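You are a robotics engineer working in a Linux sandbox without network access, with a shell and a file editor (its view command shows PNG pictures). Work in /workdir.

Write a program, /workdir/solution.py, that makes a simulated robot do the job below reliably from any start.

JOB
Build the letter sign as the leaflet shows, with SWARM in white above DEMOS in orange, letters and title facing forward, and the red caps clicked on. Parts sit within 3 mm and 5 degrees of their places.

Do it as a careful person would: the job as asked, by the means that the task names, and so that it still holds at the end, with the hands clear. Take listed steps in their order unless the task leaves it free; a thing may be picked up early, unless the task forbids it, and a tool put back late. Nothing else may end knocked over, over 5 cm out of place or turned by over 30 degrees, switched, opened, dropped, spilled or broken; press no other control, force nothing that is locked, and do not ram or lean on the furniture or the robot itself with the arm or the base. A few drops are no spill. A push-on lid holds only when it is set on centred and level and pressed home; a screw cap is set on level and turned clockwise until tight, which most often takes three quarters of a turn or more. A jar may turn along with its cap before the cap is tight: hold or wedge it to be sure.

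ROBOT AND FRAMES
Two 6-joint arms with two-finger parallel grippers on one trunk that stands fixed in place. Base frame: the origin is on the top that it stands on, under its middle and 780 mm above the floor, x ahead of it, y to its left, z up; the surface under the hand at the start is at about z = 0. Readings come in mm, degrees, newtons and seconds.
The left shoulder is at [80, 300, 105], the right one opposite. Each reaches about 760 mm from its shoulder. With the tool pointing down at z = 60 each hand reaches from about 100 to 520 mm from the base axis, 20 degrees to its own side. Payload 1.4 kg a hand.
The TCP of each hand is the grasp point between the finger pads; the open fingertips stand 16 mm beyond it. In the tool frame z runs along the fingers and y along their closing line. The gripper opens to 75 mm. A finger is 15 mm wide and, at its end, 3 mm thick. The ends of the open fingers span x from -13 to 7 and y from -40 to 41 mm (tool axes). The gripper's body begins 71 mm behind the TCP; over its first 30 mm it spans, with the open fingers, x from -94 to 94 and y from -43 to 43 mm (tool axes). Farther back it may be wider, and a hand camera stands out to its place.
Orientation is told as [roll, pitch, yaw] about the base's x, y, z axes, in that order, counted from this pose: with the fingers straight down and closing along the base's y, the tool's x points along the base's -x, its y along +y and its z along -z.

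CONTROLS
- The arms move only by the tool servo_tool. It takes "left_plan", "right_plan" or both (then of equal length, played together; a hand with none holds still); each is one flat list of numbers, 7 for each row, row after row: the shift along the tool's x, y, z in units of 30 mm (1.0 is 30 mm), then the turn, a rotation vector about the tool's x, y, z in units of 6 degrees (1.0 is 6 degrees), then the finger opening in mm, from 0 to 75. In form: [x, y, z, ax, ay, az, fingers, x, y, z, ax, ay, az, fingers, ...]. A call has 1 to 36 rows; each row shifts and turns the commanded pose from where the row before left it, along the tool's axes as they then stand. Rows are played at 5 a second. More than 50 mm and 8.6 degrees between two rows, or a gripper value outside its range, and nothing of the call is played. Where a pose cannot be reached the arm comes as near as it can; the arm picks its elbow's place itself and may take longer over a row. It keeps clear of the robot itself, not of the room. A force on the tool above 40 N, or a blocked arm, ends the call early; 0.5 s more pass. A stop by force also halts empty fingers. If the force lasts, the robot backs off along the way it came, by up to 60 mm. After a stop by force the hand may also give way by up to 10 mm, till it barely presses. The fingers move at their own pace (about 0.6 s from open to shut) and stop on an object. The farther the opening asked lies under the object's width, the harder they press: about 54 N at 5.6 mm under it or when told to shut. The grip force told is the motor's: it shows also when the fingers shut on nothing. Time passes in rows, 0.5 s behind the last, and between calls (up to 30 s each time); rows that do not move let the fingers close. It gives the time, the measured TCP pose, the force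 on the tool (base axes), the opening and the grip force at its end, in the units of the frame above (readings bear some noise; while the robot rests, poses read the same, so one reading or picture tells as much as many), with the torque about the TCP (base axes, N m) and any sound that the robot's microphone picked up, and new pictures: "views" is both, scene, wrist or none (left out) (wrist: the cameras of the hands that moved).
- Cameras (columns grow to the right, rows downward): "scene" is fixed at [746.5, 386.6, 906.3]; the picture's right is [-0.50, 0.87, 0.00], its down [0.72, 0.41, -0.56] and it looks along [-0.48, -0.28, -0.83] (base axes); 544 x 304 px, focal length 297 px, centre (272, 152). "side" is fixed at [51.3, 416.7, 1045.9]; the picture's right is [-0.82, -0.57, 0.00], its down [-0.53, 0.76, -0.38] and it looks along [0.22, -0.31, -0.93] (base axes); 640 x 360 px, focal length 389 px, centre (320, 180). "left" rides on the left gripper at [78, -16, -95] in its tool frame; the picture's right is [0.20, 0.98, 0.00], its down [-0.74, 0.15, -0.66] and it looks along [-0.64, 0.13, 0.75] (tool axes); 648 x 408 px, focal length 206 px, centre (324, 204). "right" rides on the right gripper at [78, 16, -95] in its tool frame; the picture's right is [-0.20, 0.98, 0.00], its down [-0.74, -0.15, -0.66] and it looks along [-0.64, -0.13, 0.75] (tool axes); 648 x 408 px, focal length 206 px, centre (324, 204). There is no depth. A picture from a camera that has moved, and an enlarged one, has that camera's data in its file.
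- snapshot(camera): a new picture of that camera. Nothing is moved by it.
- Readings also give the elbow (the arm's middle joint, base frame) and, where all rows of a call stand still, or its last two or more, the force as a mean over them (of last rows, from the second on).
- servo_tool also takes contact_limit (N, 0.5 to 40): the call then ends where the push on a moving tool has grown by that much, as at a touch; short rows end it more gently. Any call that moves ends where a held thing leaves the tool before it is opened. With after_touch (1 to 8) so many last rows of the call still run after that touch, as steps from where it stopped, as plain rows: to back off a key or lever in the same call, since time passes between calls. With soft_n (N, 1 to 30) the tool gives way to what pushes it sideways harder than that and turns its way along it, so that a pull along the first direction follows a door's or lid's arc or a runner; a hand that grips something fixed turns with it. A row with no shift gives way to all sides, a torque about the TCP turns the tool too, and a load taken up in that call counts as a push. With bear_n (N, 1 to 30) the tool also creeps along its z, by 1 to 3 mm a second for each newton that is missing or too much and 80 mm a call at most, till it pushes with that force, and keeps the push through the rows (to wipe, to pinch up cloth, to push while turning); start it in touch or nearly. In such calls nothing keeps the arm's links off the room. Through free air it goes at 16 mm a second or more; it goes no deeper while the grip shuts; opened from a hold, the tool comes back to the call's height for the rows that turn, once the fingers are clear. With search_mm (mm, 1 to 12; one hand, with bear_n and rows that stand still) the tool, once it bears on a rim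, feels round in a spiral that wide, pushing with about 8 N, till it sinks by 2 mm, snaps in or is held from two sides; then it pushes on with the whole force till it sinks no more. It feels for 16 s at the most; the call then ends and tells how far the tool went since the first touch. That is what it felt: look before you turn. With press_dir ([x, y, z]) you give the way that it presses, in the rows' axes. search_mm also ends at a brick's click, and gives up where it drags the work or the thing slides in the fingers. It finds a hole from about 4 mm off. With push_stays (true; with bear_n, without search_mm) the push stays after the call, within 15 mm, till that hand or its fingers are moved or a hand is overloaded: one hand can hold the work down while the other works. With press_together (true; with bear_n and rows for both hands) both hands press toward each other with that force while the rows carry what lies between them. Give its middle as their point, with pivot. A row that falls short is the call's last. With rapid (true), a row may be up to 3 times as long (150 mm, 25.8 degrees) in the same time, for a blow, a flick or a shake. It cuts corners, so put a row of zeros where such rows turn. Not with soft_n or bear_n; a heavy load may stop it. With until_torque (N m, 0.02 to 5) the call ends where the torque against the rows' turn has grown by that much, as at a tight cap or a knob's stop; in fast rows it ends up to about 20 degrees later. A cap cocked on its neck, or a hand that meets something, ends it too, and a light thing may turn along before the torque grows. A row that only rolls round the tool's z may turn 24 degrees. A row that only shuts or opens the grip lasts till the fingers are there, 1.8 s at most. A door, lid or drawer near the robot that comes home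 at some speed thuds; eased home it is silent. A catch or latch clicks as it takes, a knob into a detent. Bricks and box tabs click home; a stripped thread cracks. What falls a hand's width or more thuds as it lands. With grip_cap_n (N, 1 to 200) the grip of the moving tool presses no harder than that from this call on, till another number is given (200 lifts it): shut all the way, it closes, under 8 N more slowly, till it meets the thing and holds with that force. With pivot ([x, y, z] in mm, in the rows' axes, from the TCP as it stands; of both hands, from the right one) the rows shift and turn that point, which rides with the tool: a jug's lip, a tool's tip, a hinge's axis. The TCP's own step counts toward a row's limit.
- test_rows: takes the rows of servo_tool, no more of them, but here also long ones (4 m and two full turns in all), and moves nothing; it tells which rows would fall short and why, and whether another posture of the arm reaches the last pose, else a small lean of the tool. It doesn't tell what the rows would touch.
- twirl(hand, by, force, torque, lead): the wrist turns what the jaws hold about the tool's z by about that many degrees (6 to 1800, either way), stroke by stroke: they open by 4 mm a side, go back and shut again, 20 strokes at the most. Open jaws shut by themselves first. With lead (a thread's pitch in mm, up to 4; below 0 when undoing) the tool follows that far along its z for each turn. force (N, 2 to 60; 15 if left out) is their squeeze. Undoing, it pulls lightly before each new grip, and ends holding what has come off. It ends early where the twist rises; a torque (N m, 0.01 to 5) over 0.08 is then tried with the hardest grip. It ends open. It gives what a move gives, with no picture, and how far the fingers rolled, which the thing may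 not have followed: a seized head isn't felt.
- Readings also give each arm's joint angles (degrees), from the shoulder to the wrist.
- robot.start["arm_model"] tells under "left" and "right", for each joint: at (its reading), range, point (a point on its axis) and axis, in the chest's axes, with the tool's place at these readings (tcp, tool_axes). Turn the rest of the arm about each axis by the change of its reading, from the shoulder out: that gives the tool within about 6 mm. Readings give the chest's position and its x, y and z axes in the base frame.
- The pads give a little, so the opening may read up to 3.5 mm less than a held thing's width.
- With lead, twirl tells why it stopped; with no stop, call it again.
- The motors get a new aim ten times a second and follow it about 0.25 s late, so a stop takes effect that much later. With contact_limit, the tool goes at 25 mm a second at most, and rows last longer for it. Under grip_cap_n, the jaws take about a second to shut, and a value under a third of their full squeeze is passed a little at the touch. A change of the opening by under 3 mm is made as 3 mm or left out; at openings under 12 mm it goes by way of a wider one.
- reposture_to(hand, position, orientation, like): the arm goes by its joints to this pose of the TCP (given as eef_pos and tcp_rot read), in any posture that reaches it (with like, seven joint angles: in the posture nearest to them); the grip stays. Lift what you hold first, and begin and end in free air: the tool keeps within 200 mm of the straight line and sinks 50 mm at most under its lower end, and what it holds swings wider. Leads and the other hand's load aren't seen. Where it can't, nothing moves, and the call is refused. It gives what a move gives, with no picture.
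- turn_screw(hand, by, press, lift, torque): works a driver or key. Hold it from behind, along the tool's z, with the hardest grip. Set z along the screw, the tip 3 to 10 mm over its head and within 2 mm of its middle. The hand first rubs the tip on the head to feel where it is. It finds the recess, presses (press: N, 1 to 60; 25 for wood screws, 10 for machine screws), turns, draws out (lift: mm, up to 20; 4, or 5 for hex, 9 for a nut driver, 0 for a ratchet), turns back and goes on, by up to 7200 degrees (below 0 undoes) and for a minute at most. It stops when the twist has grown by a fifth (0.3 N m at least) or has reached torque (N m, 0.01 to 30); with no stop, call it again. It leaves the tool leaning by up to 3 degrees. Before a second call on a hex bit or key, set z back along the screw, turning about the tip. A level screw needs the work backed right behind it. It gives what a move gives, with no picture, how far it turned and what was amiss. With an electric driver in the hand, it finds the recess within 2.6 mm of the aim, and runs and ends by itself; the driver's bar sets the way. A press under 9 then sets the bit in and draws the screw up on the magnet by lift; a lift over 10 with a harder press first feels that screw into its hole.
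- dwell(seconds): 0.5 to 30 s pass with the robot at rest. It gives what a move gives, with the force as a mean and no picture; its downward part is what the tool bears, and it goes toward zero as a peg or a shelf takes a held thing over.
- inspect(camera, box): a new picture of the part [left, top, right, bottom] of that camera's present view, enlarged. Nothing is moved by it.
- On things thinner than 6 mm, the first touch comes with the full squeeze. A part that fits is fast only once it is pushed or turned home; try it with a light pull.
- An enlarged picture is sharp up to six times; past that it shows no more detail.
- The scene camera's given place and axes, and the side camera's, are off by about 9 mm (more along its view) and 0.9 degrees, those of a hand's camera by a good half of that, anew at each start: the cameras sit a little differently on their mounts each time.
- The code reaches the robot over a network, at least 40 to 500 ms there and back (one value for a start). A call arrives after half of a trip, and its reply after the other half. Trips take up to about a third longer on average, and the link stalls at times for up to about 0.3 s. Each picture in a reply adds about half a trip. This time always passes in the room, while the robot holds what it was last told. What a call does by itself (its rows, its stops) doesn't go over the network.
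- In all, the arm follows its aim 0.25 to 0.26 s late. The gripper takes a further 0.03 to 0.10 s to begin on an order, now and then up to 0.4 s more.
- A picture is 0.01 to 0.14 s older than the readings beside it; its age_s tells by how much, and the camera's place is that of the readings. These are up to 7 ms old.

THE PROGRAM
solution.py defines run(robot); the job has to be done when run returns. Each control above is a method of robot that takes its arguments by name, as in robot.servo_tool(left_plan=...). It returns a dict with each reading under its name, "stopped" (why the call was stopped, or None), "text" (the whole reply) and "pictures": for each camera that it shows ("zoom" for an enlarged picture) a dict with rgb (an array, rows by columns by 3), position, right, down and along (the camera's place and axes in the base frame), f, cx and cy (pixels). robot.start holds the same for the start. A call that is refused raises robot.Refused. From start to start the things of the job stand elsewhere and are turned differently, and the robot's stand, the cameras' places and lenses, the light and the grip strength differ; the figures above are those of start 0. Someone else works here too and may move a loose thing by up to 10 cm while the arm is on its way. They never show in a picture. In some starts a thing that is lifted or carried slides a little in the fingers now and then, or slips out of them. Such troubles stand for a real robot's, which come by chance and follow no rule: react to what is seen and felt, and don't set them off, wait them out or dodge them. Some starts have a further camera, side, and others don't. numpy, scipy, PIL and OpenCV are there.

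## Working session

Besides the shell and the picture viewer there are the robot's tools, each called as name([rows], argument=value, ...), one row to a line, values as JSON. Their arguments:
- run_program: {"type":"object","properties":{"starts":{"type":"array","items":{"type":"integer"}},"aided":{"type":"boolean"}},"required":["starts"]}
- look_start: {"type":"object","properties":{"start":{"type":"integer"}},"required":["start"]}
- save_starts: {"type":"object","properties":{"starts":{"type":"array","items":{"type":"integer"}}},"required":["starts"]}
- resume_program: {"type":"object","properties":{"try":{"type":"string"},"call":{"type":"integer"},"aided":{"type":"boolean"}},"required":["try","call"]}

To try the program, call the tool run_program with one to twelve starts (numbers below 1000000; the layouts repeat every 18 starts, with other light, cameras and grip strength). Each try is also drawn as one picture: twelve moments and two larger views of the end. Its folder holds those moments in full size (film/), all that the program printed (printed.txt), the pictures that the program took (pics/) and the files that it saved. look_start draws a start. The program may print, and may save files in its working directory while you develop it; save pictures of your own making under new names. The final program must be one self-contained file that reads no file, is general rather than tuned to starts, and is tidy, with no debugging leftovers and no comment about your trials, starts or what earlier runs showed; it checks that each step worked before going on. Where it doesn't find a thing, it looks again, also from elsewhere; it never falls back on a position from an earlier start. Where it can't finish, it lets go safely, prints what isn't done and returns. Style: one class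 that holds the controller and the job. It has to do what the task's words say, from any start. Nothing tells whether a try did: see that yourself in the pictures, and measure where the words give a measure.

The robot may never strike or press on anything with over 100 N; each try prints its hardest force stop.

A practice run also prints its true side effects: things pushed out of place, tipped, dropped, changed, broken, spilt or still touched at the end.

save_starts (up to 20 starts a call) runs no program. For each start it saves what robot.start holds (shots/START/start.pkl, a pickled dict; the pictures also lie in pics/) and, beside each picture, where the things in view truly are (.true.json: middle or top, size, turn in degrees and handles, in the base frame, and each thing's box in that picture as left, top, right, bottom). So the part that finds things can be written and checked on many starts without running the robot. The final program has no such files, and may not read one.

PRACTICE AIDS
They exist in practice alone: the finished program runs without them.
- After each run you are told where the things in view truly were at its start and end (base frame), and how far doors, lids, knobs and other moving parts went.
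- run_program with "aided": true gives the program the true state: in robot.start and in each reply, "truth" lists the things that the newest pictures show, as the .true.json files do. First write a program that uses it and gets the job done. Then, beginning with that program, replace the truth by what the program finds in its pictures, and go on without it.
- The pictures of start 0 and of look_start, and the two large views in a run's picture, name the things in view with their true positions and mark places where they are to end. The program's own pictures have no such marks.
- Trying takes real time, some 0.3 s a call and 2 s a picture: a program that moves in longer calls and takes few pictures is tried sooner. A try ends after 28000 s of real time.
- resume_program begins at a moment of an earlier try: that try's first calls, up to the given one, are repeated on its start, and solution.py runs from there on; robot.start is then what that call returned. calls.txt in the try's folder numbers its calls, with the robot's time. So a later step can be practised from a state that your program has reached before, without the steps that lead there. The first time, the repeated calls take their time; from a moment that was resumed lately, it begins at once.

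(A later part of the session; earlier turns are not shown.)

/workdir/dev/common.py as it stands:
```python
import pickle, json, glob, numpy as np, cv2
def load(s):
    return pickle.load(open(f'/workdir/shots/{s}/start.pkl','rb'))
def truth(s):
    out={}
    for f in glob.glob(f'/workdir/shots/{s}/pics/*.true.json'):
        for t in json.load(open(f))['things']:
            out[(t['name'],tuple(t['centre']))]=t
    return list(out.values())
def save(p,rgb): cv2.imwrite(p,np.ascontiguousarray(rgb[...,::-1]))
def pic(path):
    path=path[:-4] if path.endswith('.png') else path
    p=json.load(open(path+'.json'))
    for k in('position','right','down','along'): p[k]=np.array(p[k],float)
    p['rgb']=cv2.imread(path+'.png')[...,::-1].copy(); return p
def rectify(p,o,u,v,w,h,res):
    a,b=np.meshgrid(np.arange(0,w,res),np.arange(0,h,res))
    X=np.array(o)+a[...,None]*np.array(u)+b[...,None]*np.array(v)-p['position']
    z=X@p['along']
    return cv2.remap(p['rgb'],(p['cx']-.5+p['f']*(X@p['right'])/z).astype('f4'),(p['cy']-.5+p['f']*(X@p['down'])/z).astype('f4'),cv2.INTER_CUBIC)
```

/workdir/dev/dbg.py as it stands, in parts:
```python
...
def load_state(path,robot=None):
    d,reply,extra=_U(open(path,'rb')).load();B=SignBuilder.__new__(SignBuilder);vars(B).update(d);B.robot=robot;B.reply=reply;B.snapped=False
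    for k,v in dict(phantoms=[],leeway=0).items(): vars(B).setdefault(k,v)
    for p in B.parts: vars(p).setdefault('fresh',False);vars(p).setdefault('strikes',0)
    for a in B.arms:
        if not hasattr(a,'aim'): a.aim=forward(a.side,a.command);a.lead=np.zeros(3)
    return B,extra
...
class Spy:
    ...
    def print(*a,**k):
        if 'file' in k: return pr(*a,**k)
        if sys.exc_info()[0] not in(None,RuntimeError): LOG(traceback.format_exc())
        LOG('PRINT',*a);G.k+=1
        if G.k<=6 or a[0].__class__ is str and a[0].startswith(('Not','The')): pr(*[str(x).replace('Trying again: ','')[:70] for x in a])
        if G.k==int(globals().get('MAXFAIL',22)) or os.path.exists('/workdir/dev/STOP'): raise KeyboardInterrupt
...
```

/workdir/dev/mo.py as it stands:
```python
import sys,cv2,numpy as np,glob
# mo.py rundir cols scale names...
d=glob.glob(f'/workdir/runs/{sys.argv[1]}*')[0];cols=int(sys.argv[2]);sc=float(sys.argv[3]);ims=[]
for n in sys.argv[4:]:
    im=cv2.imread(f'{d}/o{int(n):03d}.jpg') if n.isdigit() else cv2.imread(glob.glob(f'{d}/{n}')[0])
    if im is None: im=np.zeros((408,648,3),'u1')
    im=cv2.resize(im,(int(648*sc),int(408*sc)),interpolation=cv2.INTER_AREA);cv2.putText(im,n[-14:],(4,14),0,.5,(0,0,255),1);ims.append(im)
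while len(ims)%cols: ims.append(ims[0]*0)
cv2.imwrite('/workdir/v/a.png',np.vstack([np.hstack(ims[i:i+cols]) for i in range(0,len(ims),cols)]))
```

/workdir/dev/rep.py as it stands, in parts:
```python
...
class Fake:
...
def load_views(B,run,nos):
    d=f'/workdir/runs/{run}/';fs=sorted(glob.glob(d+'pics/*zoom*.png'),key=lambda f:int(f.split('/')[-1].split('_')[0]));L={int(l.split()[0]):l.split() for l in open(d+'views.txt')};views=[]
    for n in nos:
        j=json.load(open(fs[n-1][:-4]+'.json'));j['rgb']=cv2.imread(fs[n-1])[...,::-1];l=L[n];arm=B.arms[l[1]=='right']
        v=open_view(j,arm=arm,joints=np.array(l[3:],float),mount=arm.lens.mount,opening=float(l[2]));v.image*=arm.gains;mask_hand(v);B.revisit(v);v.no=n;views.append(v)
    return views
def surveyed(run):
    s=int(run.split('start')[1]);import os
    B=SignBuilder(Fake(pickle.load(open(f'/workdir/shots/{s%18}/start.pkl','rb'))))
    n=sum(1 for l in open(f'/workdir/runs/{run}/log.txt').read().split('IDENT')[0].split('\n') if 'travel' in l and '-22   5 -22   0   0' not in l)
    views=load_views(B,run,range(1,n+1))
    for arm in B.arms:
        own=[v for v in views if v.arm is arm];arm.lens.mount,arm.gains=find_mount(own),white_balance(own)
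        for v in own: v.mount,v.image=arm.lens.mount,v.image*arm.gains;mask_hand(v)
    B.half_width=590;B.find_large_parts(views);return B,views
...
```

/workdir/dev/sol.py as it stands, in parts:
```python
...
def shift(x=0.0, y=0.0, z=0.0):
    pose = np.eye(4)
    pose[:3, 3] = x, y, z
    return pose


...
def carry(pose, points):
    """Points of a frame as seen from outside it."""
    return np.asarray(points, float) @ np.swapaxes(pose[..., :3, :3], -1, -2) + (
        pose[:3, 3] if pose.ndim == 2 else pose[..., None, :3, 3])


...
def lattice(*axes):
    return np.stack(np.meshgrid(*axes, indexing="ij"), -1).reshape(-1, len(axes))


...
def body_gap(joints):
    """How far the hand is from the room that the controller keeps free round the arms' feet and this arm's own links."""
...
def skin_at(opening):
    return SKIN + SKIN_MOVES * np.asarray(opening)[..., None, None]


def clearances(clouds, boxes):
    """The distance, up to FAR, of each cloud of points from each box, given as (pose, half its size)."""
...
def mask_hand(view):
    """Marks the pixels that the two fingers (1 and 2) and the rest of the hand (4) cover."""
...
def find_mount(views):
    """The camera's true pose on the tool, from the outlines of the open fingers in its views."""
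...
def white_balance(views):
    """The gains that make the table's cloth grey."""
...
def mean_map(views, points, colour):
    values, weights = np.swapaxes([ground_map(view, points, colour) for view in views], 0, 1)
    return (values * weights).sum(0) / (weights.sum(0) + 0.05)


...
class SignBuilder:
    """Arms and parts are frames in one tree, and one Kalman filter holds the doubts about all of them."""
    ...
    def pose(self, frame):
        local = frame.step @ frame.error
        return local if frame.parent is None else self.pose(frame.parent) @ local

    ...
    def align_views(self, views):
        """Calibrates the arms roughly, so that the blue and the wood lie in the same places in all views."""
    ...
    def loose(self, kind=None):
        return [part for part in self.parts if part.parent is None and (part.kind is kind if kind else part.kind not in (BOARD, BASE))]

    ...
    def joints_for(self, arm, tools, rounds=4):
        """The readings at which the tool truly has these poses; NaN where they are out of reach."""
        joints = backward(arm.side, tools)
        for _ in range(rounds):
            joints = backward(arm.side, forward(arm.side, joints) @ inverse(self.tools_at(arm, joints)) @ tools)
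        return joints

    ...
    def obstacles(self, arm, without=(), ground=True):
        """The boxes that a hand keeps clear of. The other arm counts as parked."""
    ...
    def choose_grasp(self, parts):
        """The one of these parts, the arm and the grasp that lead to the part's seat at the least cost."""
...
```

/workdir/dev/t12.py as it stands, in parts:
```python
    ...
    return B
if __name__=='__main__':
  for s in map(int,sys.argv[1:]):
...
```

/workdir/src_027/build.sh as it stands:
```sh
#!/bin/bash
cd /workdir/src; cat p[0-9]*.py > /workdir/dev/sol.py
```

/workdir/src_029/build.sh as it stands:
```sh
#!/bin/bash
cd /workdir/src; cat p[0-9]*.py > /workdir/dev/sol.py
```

```bash
cd /workdir/runs; grep -E "IDENT cap|FOUND" 029_start41/log.txt | cut -c1-200 | head -20; sed -n '/SEAT 9/,$p' 029_start41/log.txt | cut -c1-220 | head -40
```

```text
[42 60s] FOUND 20 missing ['cap'] cpu 27
[110 138s] IDENT cap@[389 420  15] yaw-8 tilt0 -> cap@[389 420  15] yaw-9 tilt0 [21, 28, 53] cap 59/0.78 cap 55/0.77 cap 11/0.44
[110 138s] IDENT cap@[412 356  15] yaw8 tilt0 -> cap@[412 356  15] yaw1 tilt0 [29, 58] cap 32/0.70 cap 32/0.69 cap 8/0.45
[110 138s] IDENT cap@[412 456  15] yaw7 tilt0 -> cap@[413 456  15] yaw0 tilt0 [22, 30, 54] cap 54/0.75 cap 52/0.74 cap 12/0.44
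[140 190s] IDENT cap@[142 493   9] yaw91 tilt90 -> cap@[142 493   9] yaw-89 tilt90 [88, 90] cap 49/0.72 cap 37/0.75 cap 36/0.74
[454 585s] IDENT cap@[142 493   9] yaw-89 tilt90 -> DROPPED [207, 209] cap -37/0.01 cap -40/0.03 cap -42/0.03
[445 565s] SEAT 9 upper right cap cpu 56
[445 565s] GRASP upper right cap cap@[142 493   9] yaw-89 tilt90 left cost 14.0 w18.0 lean 42 at [ 0. 10. 19.]
[446 579s]  travel left [ 94 -15  50 -31 -38 -96] [114 493  40] err [-0.2  0.   0.  -0.2 -0.3  0.2]
[447 579s]  see#204 f206 cap 0.11 d [-0.1  0.8 -0.4  0.2  0.1 -0. ] tool [ 0.7 -0.   0.3  0.1  0.2  0. ] rail48 board69 base61 oM35 oS7 cap58 cap73 wR42 wW28 wM3 riser40 oD55 rail47
[448 579s]  see#205 f466 cap 0.06 d [ 0.1 -0.1 -0.2  0.1 -0.   0. ] tool [ 0.1  0.1 -0.3 -0.   0.1  0. ] board72 oM46 oS8 wR65 wW53 wM64 oD53
[448 579s] PRINT Trying again: the cap is not where it was
[449 581s]  travel left [  91  -25   43  -12  -43 -109] [136 469 105] err [ 0.2  0.1  0.1  0.  -0.1 -0.4]
[452 585s]  travel left [ 13  14   8 -24  23 -93] [369 489 119] err [ 0.  -0.3  0.1  0.2 -0.4  0.1]
[454 585s] IDENT cap@[142 493   9] yaw-89 tilt90 -> DROPPED [207, 209] cap -37/0.01 cap -40/0.03 cap -42/0.03
[454 585s] SEARCH cap [151.06 493.48   8.99]
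[455 588s]  travel left [   6   -8   16  -24   28 -106] [346 453 204] err [ 0.1  0.1 -0.1 -0.4 -0.2  0. ]
[457 592s]  travel left [ 63 -20  13 -12  -3 -69] [132 529 213] err [ 0.4 -0.4  0.2 -0.3 -0.1 -0.4]
[459 594s]  travel left [ 54  -7   2 -10  -2 -88] [196 565 218] err [-0.1 -0.3  0.5 -0.3 -0.2  0.1]
[461 598s]  travel left [ 47  -7   5  -8 -30  12] [281 415 223] err [-0.2 -0.  -0.2 -0.3  0.3 -0.1]
[463 601s]  travel left [ 28 -17  17 -30   8  58] [322 431 201] err [ 0.3 -0.1  0.   0.3 -0.6 -0.4]
[465 603s]  travel left [ 38 -32  23 -12   0  70] [233 391 203] err [ 0.3 -0.1 -0.  -0.2  0.  -0.1]
[467 605s]  travel left [ 82  -3  15 -13 -39  43] [212 525 203] err [ 0.4 -0.4  0.5 -0.4  0.1 -0.5]
[469 608s]  travel left [ 61 -31  30 -19 -18  99] [241 449 203] err [-0.  -0.3 -0.3  0.4 -0.1  0.1]
[471 610s]  travel left [ 27  -6   6 -20  10 103] [362 441 206] err [-0.4 -0.2  0.3 -0.1 -0.   0.2]
[473 613s]  travel left [ 15 -28  28 -45 -14  74] [360 307 241] err [ 0.3 -0.2  0.4 -0.2 -0.1  0.2]
[475 617s]  travel left [ -4 -39  22 -10   7  -7] [201 318 208] err [ 0.  -0.5  0.4 -0.5 -0.1  0.1]
[477 620s]  travel left [  0 -15   9 -16  13 -62] [313 382 231] err [ 0.2  0.1  0.   0.2 -0.3 -0.2]
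[479 622s]  travel left [  0 -15   9 -16  13 -62] [314 382 231] err [ 0.1  0.1  0.1  0.1 -0.2 -0.2]
[481 625s]  travel left [-21 -13   9 -20  -6   7] [292 189 208] err [ 0.1  0.3 -0.2  0.4  0.2 -0.1]
[483 630s]  travel left [ 27  -6   6 -20  10 103] [362 442 205] err [-0.2  0.3 -0.2  0.3 -0.1  0.1]
[485 634s]  travel left [-52   5  -4 -23   5  87] [263 -14 199] err [-0.   0.3 -0.8  0.5 -0.   0.1]
[487 637s]  travel left [-35 -34  22  -8  18  66] [199 213 204] err [-0.1 -0.3 -0.5  0.2 -0.   0.2]
[489 639s]  travel left [  1 -21  17 -17   7  -1] [268 330 195] err [0.  0.  0.2 0.1 0.4 0.2]
[491 642s]  travel left [-38  -4   9 -19 -26  48] [214  56 206] err [ 0.3 -0.2 -0.3  0.5  0.  -0.5]
[493 645s]  travel left [-37  42 -50 -15 -35  89] [ 377 -100  231] err [-0.2 -0.2  0.7 -0.   0.1 -0.3]
[495 650s]  travel left [ 61 -31  30 -19 -18  99] [241 449 202] err [-0.1 -0.3 -0.1  0.2 -0.   0.3]
[497 653s]  travel left [ 44 -11  10 -10   4  69] [259 459 191] err [ 0.1  0.4 -0.1 -0.2 -0.3  0. ]
[499 655s]  travel left [ 22  -4   2 -21 -15 102] [407 357 239] err [-0.2 -0.2  0.5  0.   0.4  0.1]
[501 660s]  travel left [-50  17 -21 -12   4  57] [282  -7 197] err [ 0.1  0.4 -0.9  0.5 -0.1  0. ]
[503 664s]  travel left [-70 -23  19 -22  19  32] [159 100 193] err [-0.1  0.  -0.1  0.3 -0.  -0.1]
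[505 669s]  travel left [-62  26 -32 -12  -4  84] [ 214 -117  207] err [-0.1  0.3 -0.7  0.1  0.4  0.2]
[507 672s]  travel left [-42  17 -19 -23  36  95] [424  47 213] err [-0.1  0.   0.1  0.1 -0.3 -0.1]
[509 675s]  travel left [-15 -16   8  -8  26  68] [295 277 220] err [-0.2  0.1 -0.3 -0.4  0.2  0.4]
[511 678s]  travel left [ -4 -39  22 -10   7  -7] [200 319 210] err [ 0.7 -0.5 -0.  -0.1 -0.3 -0.5]
[513 681s]  travel left [  0 -15   9 -16  13 -62] [314 381 231] err [-0.1  0.3 -0.1  0.2 -0.3  0.4]
```

```bash
cd /workdir/dev; cat > t41.py <<'EOF'
from rep import *
B,_=load_state('/workdir/runs/029_start49/state18.pkl')
B.seat=B.seats[18]
g=B.choose_grasp(B.loose(B.seat.kind));T=B.pose(g.part)@g.pose;arm=g.arm
print(g.cost,T.round(2))
boxes=B.obstacles(arm,[g.part])
for back in range(0,110,8):
    cl=carry(T@shift(z=-back),skin_at(60))
    c=clearances(cl[None],boxes)[0];i=c.argmin()
    d=clearances(cl[:,None],[boxes[i]])[:,0]
    print(back,c.min().round(1),boxes[i][0][:3,3].round(),boxes[i][1],skin_at(60)[d.argmin()].round(),body_gap(B.joints_for(arm,T@shift(z=-back))).round(1))
EOF
python3 t41.py; ls ../runs/029_start41/pics | sed -n '200,215p'; python3 mo.py 029_start41 3 1 'pics/*_scene.png' 2>/dev/null; python3 - <<'EOF'
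import glob,cv2,numpy as np
d='/workdir/runs/029_start41/'
fs=sorted(glob.glob(d+'pics/*zoom*.png'),key=lambda f:int(f.split('/')[-1].split('_')[0]))
ims=[cv2.resize(cv2.imread(fs[n-1]),(648,408)) for n in (87,88,204,206,210,211,212,213,215)]
cv2.imwrite('/workdir/v/a.png',np.vstack([np.hstack(ims[i:i+3]) for i in (0,3,6)]))
EOF
```

```text
22.510469704832715 [[  -0.93   -0.14   -0.33  196.99]
 [  -0.13    0.99   -0.05 -260.35]
 [   0.33   -0.     -0.94   26.89]
 [   0.      0.      0.      1.  ]]
0 9.0 [ 269. -176.   48.] [9.   9.   9.35] [-79.  55. -52.] 12.6
8 9.6 [ 269. -176.   48.] [9.   9.   9.35] [-79.  55. -52.] 15.2
16 9.6 [ 325. -176.   48.] [12.   12.   34.25] [-94.  55. -66.] 17.9
24 2.4 [325. -14.  90.] [175.   19.    7.6] [-94.  55. -66.] 20.5
32 0.1 [325. -14.  90.] [175.   19.    7.6] [-94.  55. -66.] 23.1
40 -0.3 [325. -14.  90.] [175.   19.    7.6] [-94.  55. -66.] 25.7
48 -0.4 [325. -14.  90.] [175.   19.    7.6] [-94.  55. -59.] 28.2
56 -0.4 [325. -14.  90.] [175.   19.    7.6] [-94.  55. -52.] 30.7
64 3.9 [ 326. -176.  107.] [9.   9.   9.35] [-94.  55. -66.] 33.0
72 3.8 [ 326. -176.  107.] [9.   9.   9.35] [-94.  55. -52.] 35.2
80 4.9 [ 326. -176.  107.] [9.   9.   9.35] [-94.  55. -52.] 37.3
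88 11.4 [ 326. -176.  107.] [9.   9.   9.35] [-94.  55. -52.] 39.1
96 18.7 [ 326. -176.  107.] [9.   9.   9.35] [-94.  55. -52.] 40.9
104 26.2 [ 326. -176.  107.] [9.   9.   9.35] [-94.  55. -52.] 42.4
1077_zoom.png
107_zoom.json
107_zoom.png
1080_zoom.json
1080_zoom.png
1082_zoom.json
1082_zoom.png
1084_zoom.json
1084_zoom.png
1086_zoom.json
1086_zoom.png
1088_zoom.json
1088_zoom.png
108_zoom.json
108_zoom.png
1090_zoom.json
```

View /workdir/v/a.png

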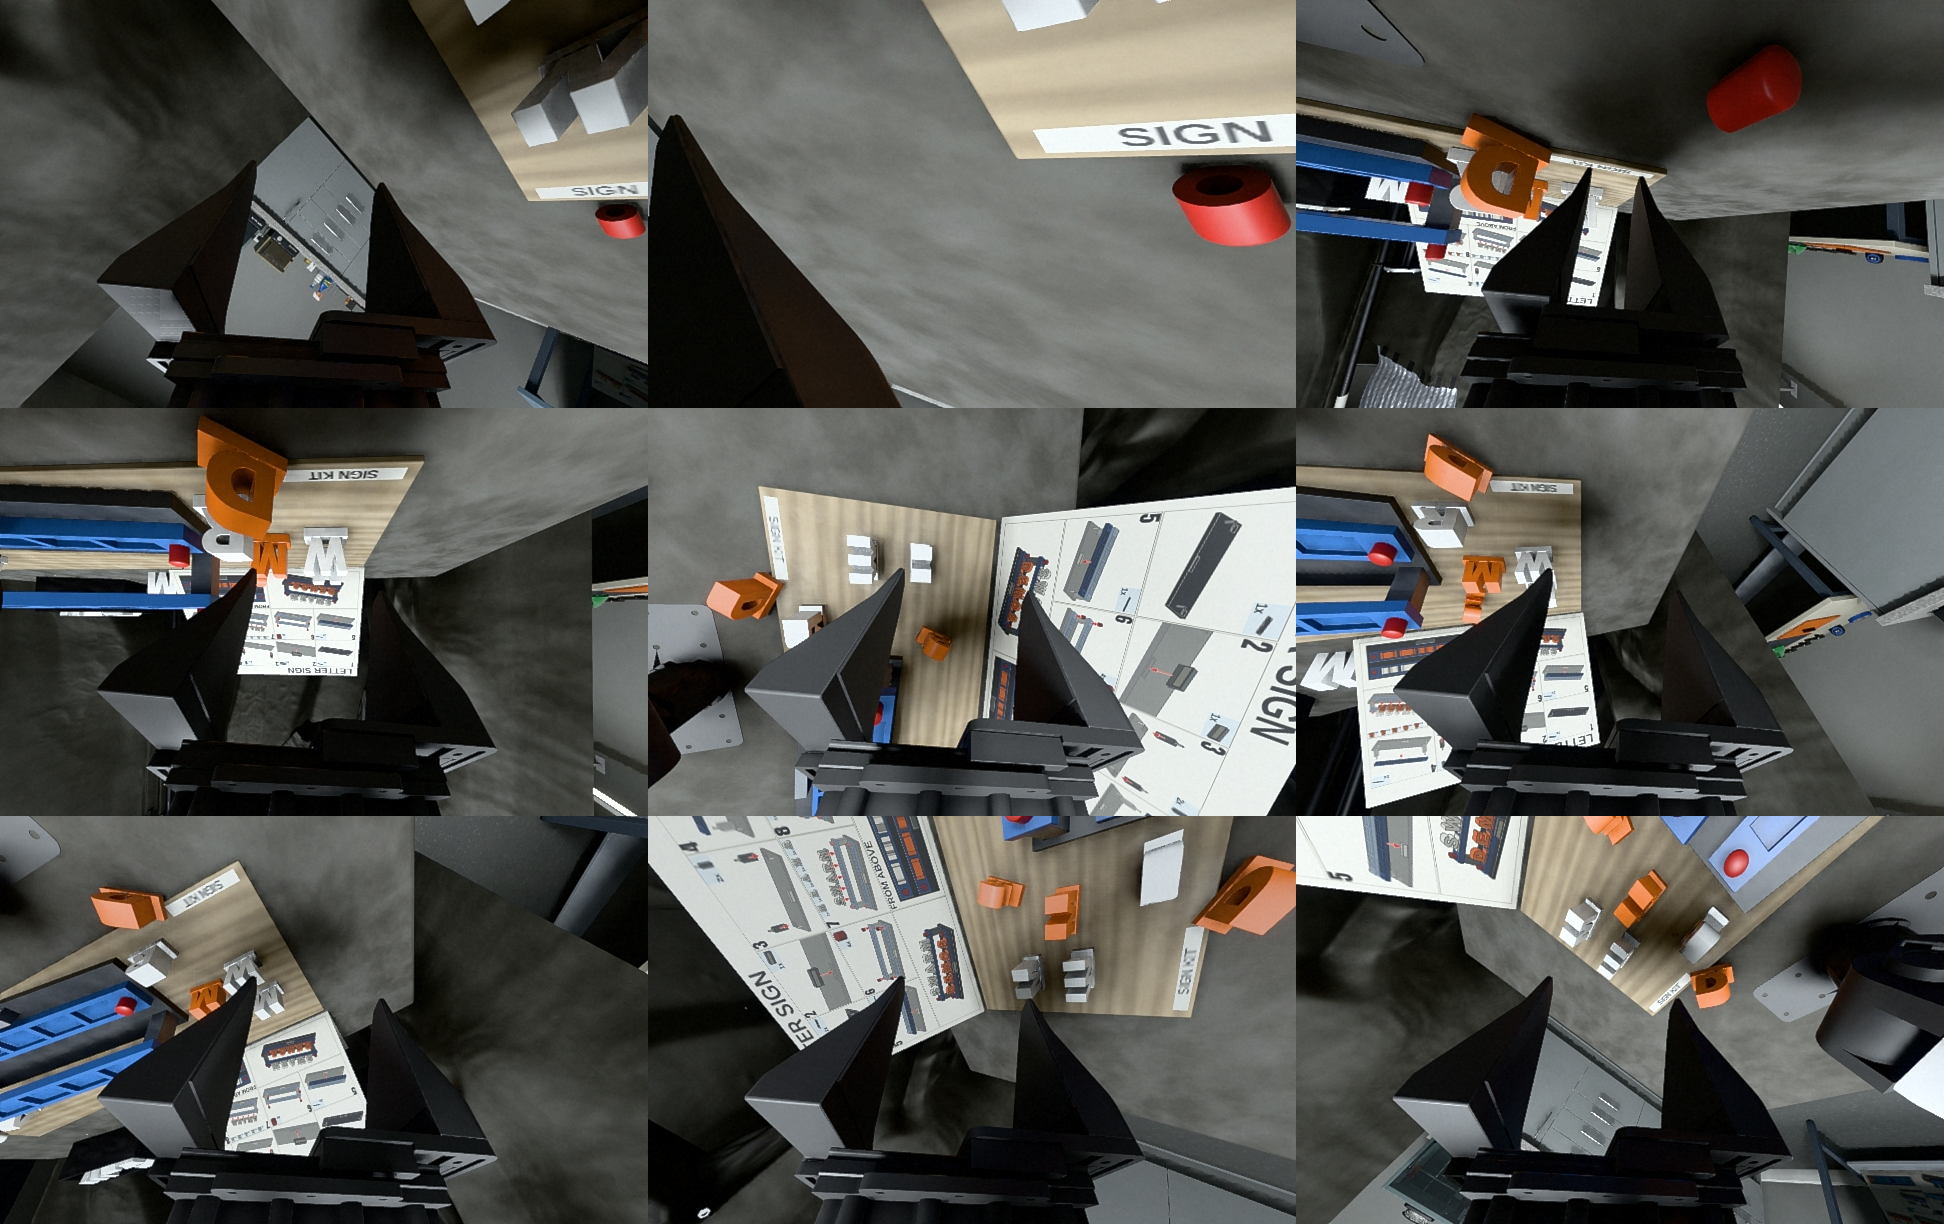

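```bash
cd /workdir; ls runs | tr '\n' ' '; cat dev/par.sh; cat dev/t21.py; python3 - <<'EOF'
import json,glob
for s in (0,5,6,13):
    t=json.load(open(glob.glob(f'/workdir/shots/{s}/pics/*scene.true.json')[0]))
    t=t if isinstance(t,list) else t.get('things',t)
    print(s,[(x['name'],x.get('middle') or x.get('top'),x.get('size')) for x in t if 'letter' not in x['name']])
EOF
```

```text
002_start1 003_start3 004_start10 004_start3 005_start13 005_start14 005_start2 006_start3 006_start7 007_start3 007_start7 008_start3 008_start7 009_start0 009_start1 009_start2 009_start3 009_start4 009_start5 009_start6 009_start7 009_start8 010_start10 010_start11 010_start12 010_start13 010_start14 010_start15 010_start16 010_start17 010_start9 011_start1 012_start1 013_start3 013_start7 014_start3 015_start3 016_start22 016_start3 016_start7 017_start3 017_start4 017_start7 018_start7 019_start7 020_start0 020_start1 020_start2 020_start3 020_start4 020_start7 020_start8 020_start9 021_start1 022_start0 022_start10 022_start11 022_start12 022_start13 022_start17 022_start5 022_start6 023_start13 024_start14 024_start15 024_start16 024_start17 024_start18 024_start22 024_start29 024_start3 024_start30 025_start30 026_start0 026_start1 026_start2 026_start3 027_start23 027_start24 027_start26 027_start27 027_start31 027_start32 027_start36 027_start47 027_start48 028_start47 029_start37 029_start41 029_start42 029_start45 029_start49 029_start53 029_start54 029_start65 029_start66 #!/bin/bash
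export OMP_NUM_THREADS=1 OPENBLAS_NUM_THREADS=1
cd /workdir/src; ./build.sh; cd ../dev
python3 $1 0 1 2 3 4 5 6 7 8 > /tmp/a.txt 2>&1 & python3 $1 9 10 11 12 13 14 15 16 17 > /tmp/b.txt 2>&1; wait; cat /tmp/a.txt /tmp/b.txt
from t12 import *
import sol
n=[0];cl=sol.body_gap
def count(j):
    n[0]+=j.shape==(50,6);return cl(j)
sol.body_gap=count
def go(B,arm,q,log):
    if arm is not B.busy: go(B,B.busy,parked(B.busy.side),log);B.busy=arm
    n[0]=0
    try:
        w=B.arch(arm,q);g=clearances(carry(B.tools_at(arm,w),B.cloud(arm)),B.obstacles(arm)).min(1);bg=cl(w).min()
        log.append((n[0],g.min(),min(g[0],g[-1]),bg))
    except RuntimeError: log.append((999,0,0,0))
    B.set_joints(arm,q)
def back(B,arm,least):
    tool=B.pose(arm.tool);away=UP if arm.holds else -tool[:3,2]
    B.set_joints(arm,B.joints_for(arm,shift(*away*B.way_out(arm,tool,away,least))@tool))
for s in map(int,sys.argv[1:]):
    B=world(s);t=time.time();out=[];log=[]
    for a in B.arms: B.set_joints(a,parked(a.side))
    for seat in B.seats[1:]:
        txt=''
        try:
            for hop in range(7):
                if not B.loose(seat.kind): txt='none';break
                B.seat=seat;g=B.next_grasp();txt+='' if g.part.kind is seat.kind else '!'+g.part.kind.name[-3:];arm,part=g.arm,g.part;tool=B.pose(part)@g.pose
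                arm.opening=min(g.width+2*FINGER_GAP,75)
                go(B,arm,B.joints_for(arm,tool@shift(z=-B.way_out(arm,tool,-tool[:3,2],12))),log)
                B.set_joints(arm,B.joints_for(arm,tool));B.settle(part,arm.tool,B.pose(part)@g.alike,0);arm.holds,arm.width=part,g.width
                back(B,arm,8)
                pl=B.choose_place(arm);t2=B.tool_for(arm,pl)
                go(B,arm,B.joints_for(arm,shift(z=B.way_out(arm,t2,UP,12+(seat.depth-pl.local[2,3] if pl.seat else 0)))@t2),log)
                B.set_joints(arm,B.joints_for(arm,t2));arm.holds=None;arm.opening=min(75,g.width+2*(RELEASE_GAP if pl.seat else FINGER_GAP))
                txt+=f'{arm.side[0]}{g.cost:.0f}'+(f'/{180-tilt_of(tool):.0f}>{180-tilt_of(t2):.0f}' if max(180-tilt_of(tool),180-tilt_of(t2))>14 else '')
                if pl.seat:
                    txt+='^' if pl.local[2,3] else '';B.settle(part,seat.on.part,B.goal(seat),0);seat.part=part;back(B,arm,15);break
                txt+=f'@{pl.rest[0,3]:.0f},{pl.rest[1,3]:.0f} ';B.settle(part,None,pl.rest,0);back(B,arm,15)
        except RuntimeError as e: txt+='FAIL '+str(e)[:20]
        if not seat.part:
            B.busy.holds=None
            if not B.loose(seat.kind): B.parts.append(B.add_frame(None,np.eye(4),0,kind=seat.kind))
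            p=B.loose(seat.kind)[0];B.settle(p,seat.on.part,B.goal(seat),0);seat.part=p
        out+=[seat.name.split()[-1][:3]+':'+txt]*(txt.count('@')>1 or 'FAIL' in txt or '!' in txt)
    L=np.array(log)
    print(s,f'{time.time()-t:.0f}s',' '.join(out),'| arches',len(L),'iters mean',L[:,0].mean().round(),'hard',[tuple(int(v) for v in l) for l in L if l[0]>80 or l[1]<5 or l[3]<3],flush=True)
0 [('sign base', None, [360.0, 125.0, 44.0]), ('title block', None, [58.0, 14.0, 28.0]), ('square riser', None, [24.0, 24.0, 98.0]), ('square riser', None, [24.0, 24.0, 98.0])]
5 [('sign base', None, [360.0, 125.0, 44.0]), ('title block', None, [58.0, 14.0, 28.0]), ('square riser', None, [24.0, 24.0, 98.0]), ('square riser', None, [24.0, 24.0, 98.0])]
6 [('sign base', None, [360.0, 125.0, 44.0]), ('title block', None, [58.0, 14.0, 28.0]), ('square riser', None, [24.0, 24.0, 98.0]), ('square riser', None, [24.0, 24.0, 98.0])]
13 [('sign base', None, [360.0, 125.0, 44.0]), ('title block', None, [58.0, 14.0, 28.0]), ('square riser', None, [24.0, 24.0, 98.0]), ('square riser', None, [24.0, 24.0, 98.0])]
```

```bash
cd /workdir/dev; cat t12.py; cat > t42.py <<'EOF'
from rep import *
import sys,os,re
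def raw(run):
    s=int(run.split('start')[1])
    B=SignBuilder(Fake(pickle.load(open(f'/workdir/shots/{s%18}/start.pkl','rb'))))
    n=sum(1 for l in open(f'/workdir/runs/{run}/log.txt').read().split('IDENT')[0].split('\n') if 'travel' in l and '-22   5 -22   0   0' not in l)
    views=load_views(B,run,range(1,n+1))
    for arm in B.arms:
        own=[v for v in views if v.arm is arm];arm.lens.mount,arm.gains=find_mount(own),white_balance(own)
        for v in own: v.mount,v.image=arm.lens.mount,v.image*arm.gains;mask_hand(v)
    B.half_width=590
    return B,views
RUNS=sorted(r for r in os.listdir('/workdir/runs') if r[:3] in('024','027','029') )
if __name__=='__main__':
    ims=[]
    for run in RUNS:
        B,views=raw(run);B.align_views(views)
        g=lattice(np.arange(60,600,5),np.arange(-560,760,5),[6.0]).reshape(108,-1,3)
        m=mean_map(views,g,'wood');im=(m[::-1,::-1]*255).astype('u1').copy();cv2.putText(im,run,(2,12),0,.4,255,1);ims.append(im)
    while len(ims)%4: ims.append(ims[0]*0)
    cv2.imwrite('/workdir/v/a.png',cv2.resize(np.vstack([np.hstack(ims[i:i+4]) for i in range(0,len(ims),4)]),None,fx=1.5,fy=1.5))
EOF
time python3 t42.py
```

```text
import pickle,time,sys
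from sol import *
from common import load
cv2.setNumThreads(1)
np.set_printoptions(precision=0,suppress=True,linewidth=170)
KINDS={k.name:k for k in KIT+[BOARD]}
def world(s):
    fr,doubt,vp,arms=pickle.load(open(f'/tmp/all{s}.pkl','rb'));B=SignBuilder(Record(start=load(s)))
    for i,(par,step,err,kn,sc) in enumerate(fr):
        if i>=len(B.frames):
            B.parts.append(B.add_frame(None,step,0,kind=KINDS[kn],sure=True,strikes=0,fresh=False))
            if kn=='board': B.board=B.parts[-1]
            if kn=='base': B.seats[0].part=B.parts[-1]
        B.frames[i].step,B.frames[i].error=step,err
    B.doubt=doubt;p=B.pose(B.board);B.site=p@HALF_TURNS[int(p[0,1]<0)];B.floor=0;B.half_width=590
    return B
if __name__=='__main__':
  for s in map(int,sys.argv[1:]):
    B=world(s);t=time.time();out=[]
    for seat in B.seats[1:]:
        txt=''
        try:
            for hop in range(7):
                if not B.loose(seat.kind): txt='none';break
                B.seat=seat;g=B.next_grasp();txt+='' if g.part.kind is seat.kind else '!'+g.part.kind.name[-3:];arm,part=g.arm,g.part;tool=B.pose(part)@g.pose
                B.busy=arm;B.set_joints(arm,B.joints_for(arm,tool));B.settle(part,arm.tool,B.pose(part)@g.alike,0);arm.holds,arm.width=part,g.width
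                pl=B.choose_place(arm);t2=B.tool_for(arm,pl);arm.holds=None
                txt+=f'{arm.side[0]}{g.cost:.0f}'+(f'/{180-tilt_of(tool):.0f}>{180-tilt_of(t2):.0f}' if max(180-tilt_of(tool),180-tilt_of(t2))>14 else '')
                if pl.seat:
                    txt+='^' if pl.local[2,3] else '';B.settle(part,seat.on.part,B.goal(seat),0);seat.part=part;break
                txt+=f'@{pl.rest[0,3]:.0f},{pl.rest[1,3]:.0f} ';B.settle(part,None,pl.rest,0)
        except RuntimeError as e: txt+='FAIL '+str(e)[:20]
        if not seat.part:
            B.busy.holds=None
            if not B.loose(seat.kind): B.parts.append(B.add_frame(None,np.eye(4),0,kind=seat.kind))
            p=B.loose(seat.kind)[0];B.settle(p,seat.on.part,B.goal(seat),0);seat.part=p
        out+=[seat.name.split()[-1][:3]+':'+txt]*(txt.count('@')>1 or 'FAIL' in txt or '!' in txt)
    print(s,f'{time.time()-t:.0f}s',' '.join(out),flush=True)
real	0m43.771s
user	0m39.671s
sys	0m2.197s
```

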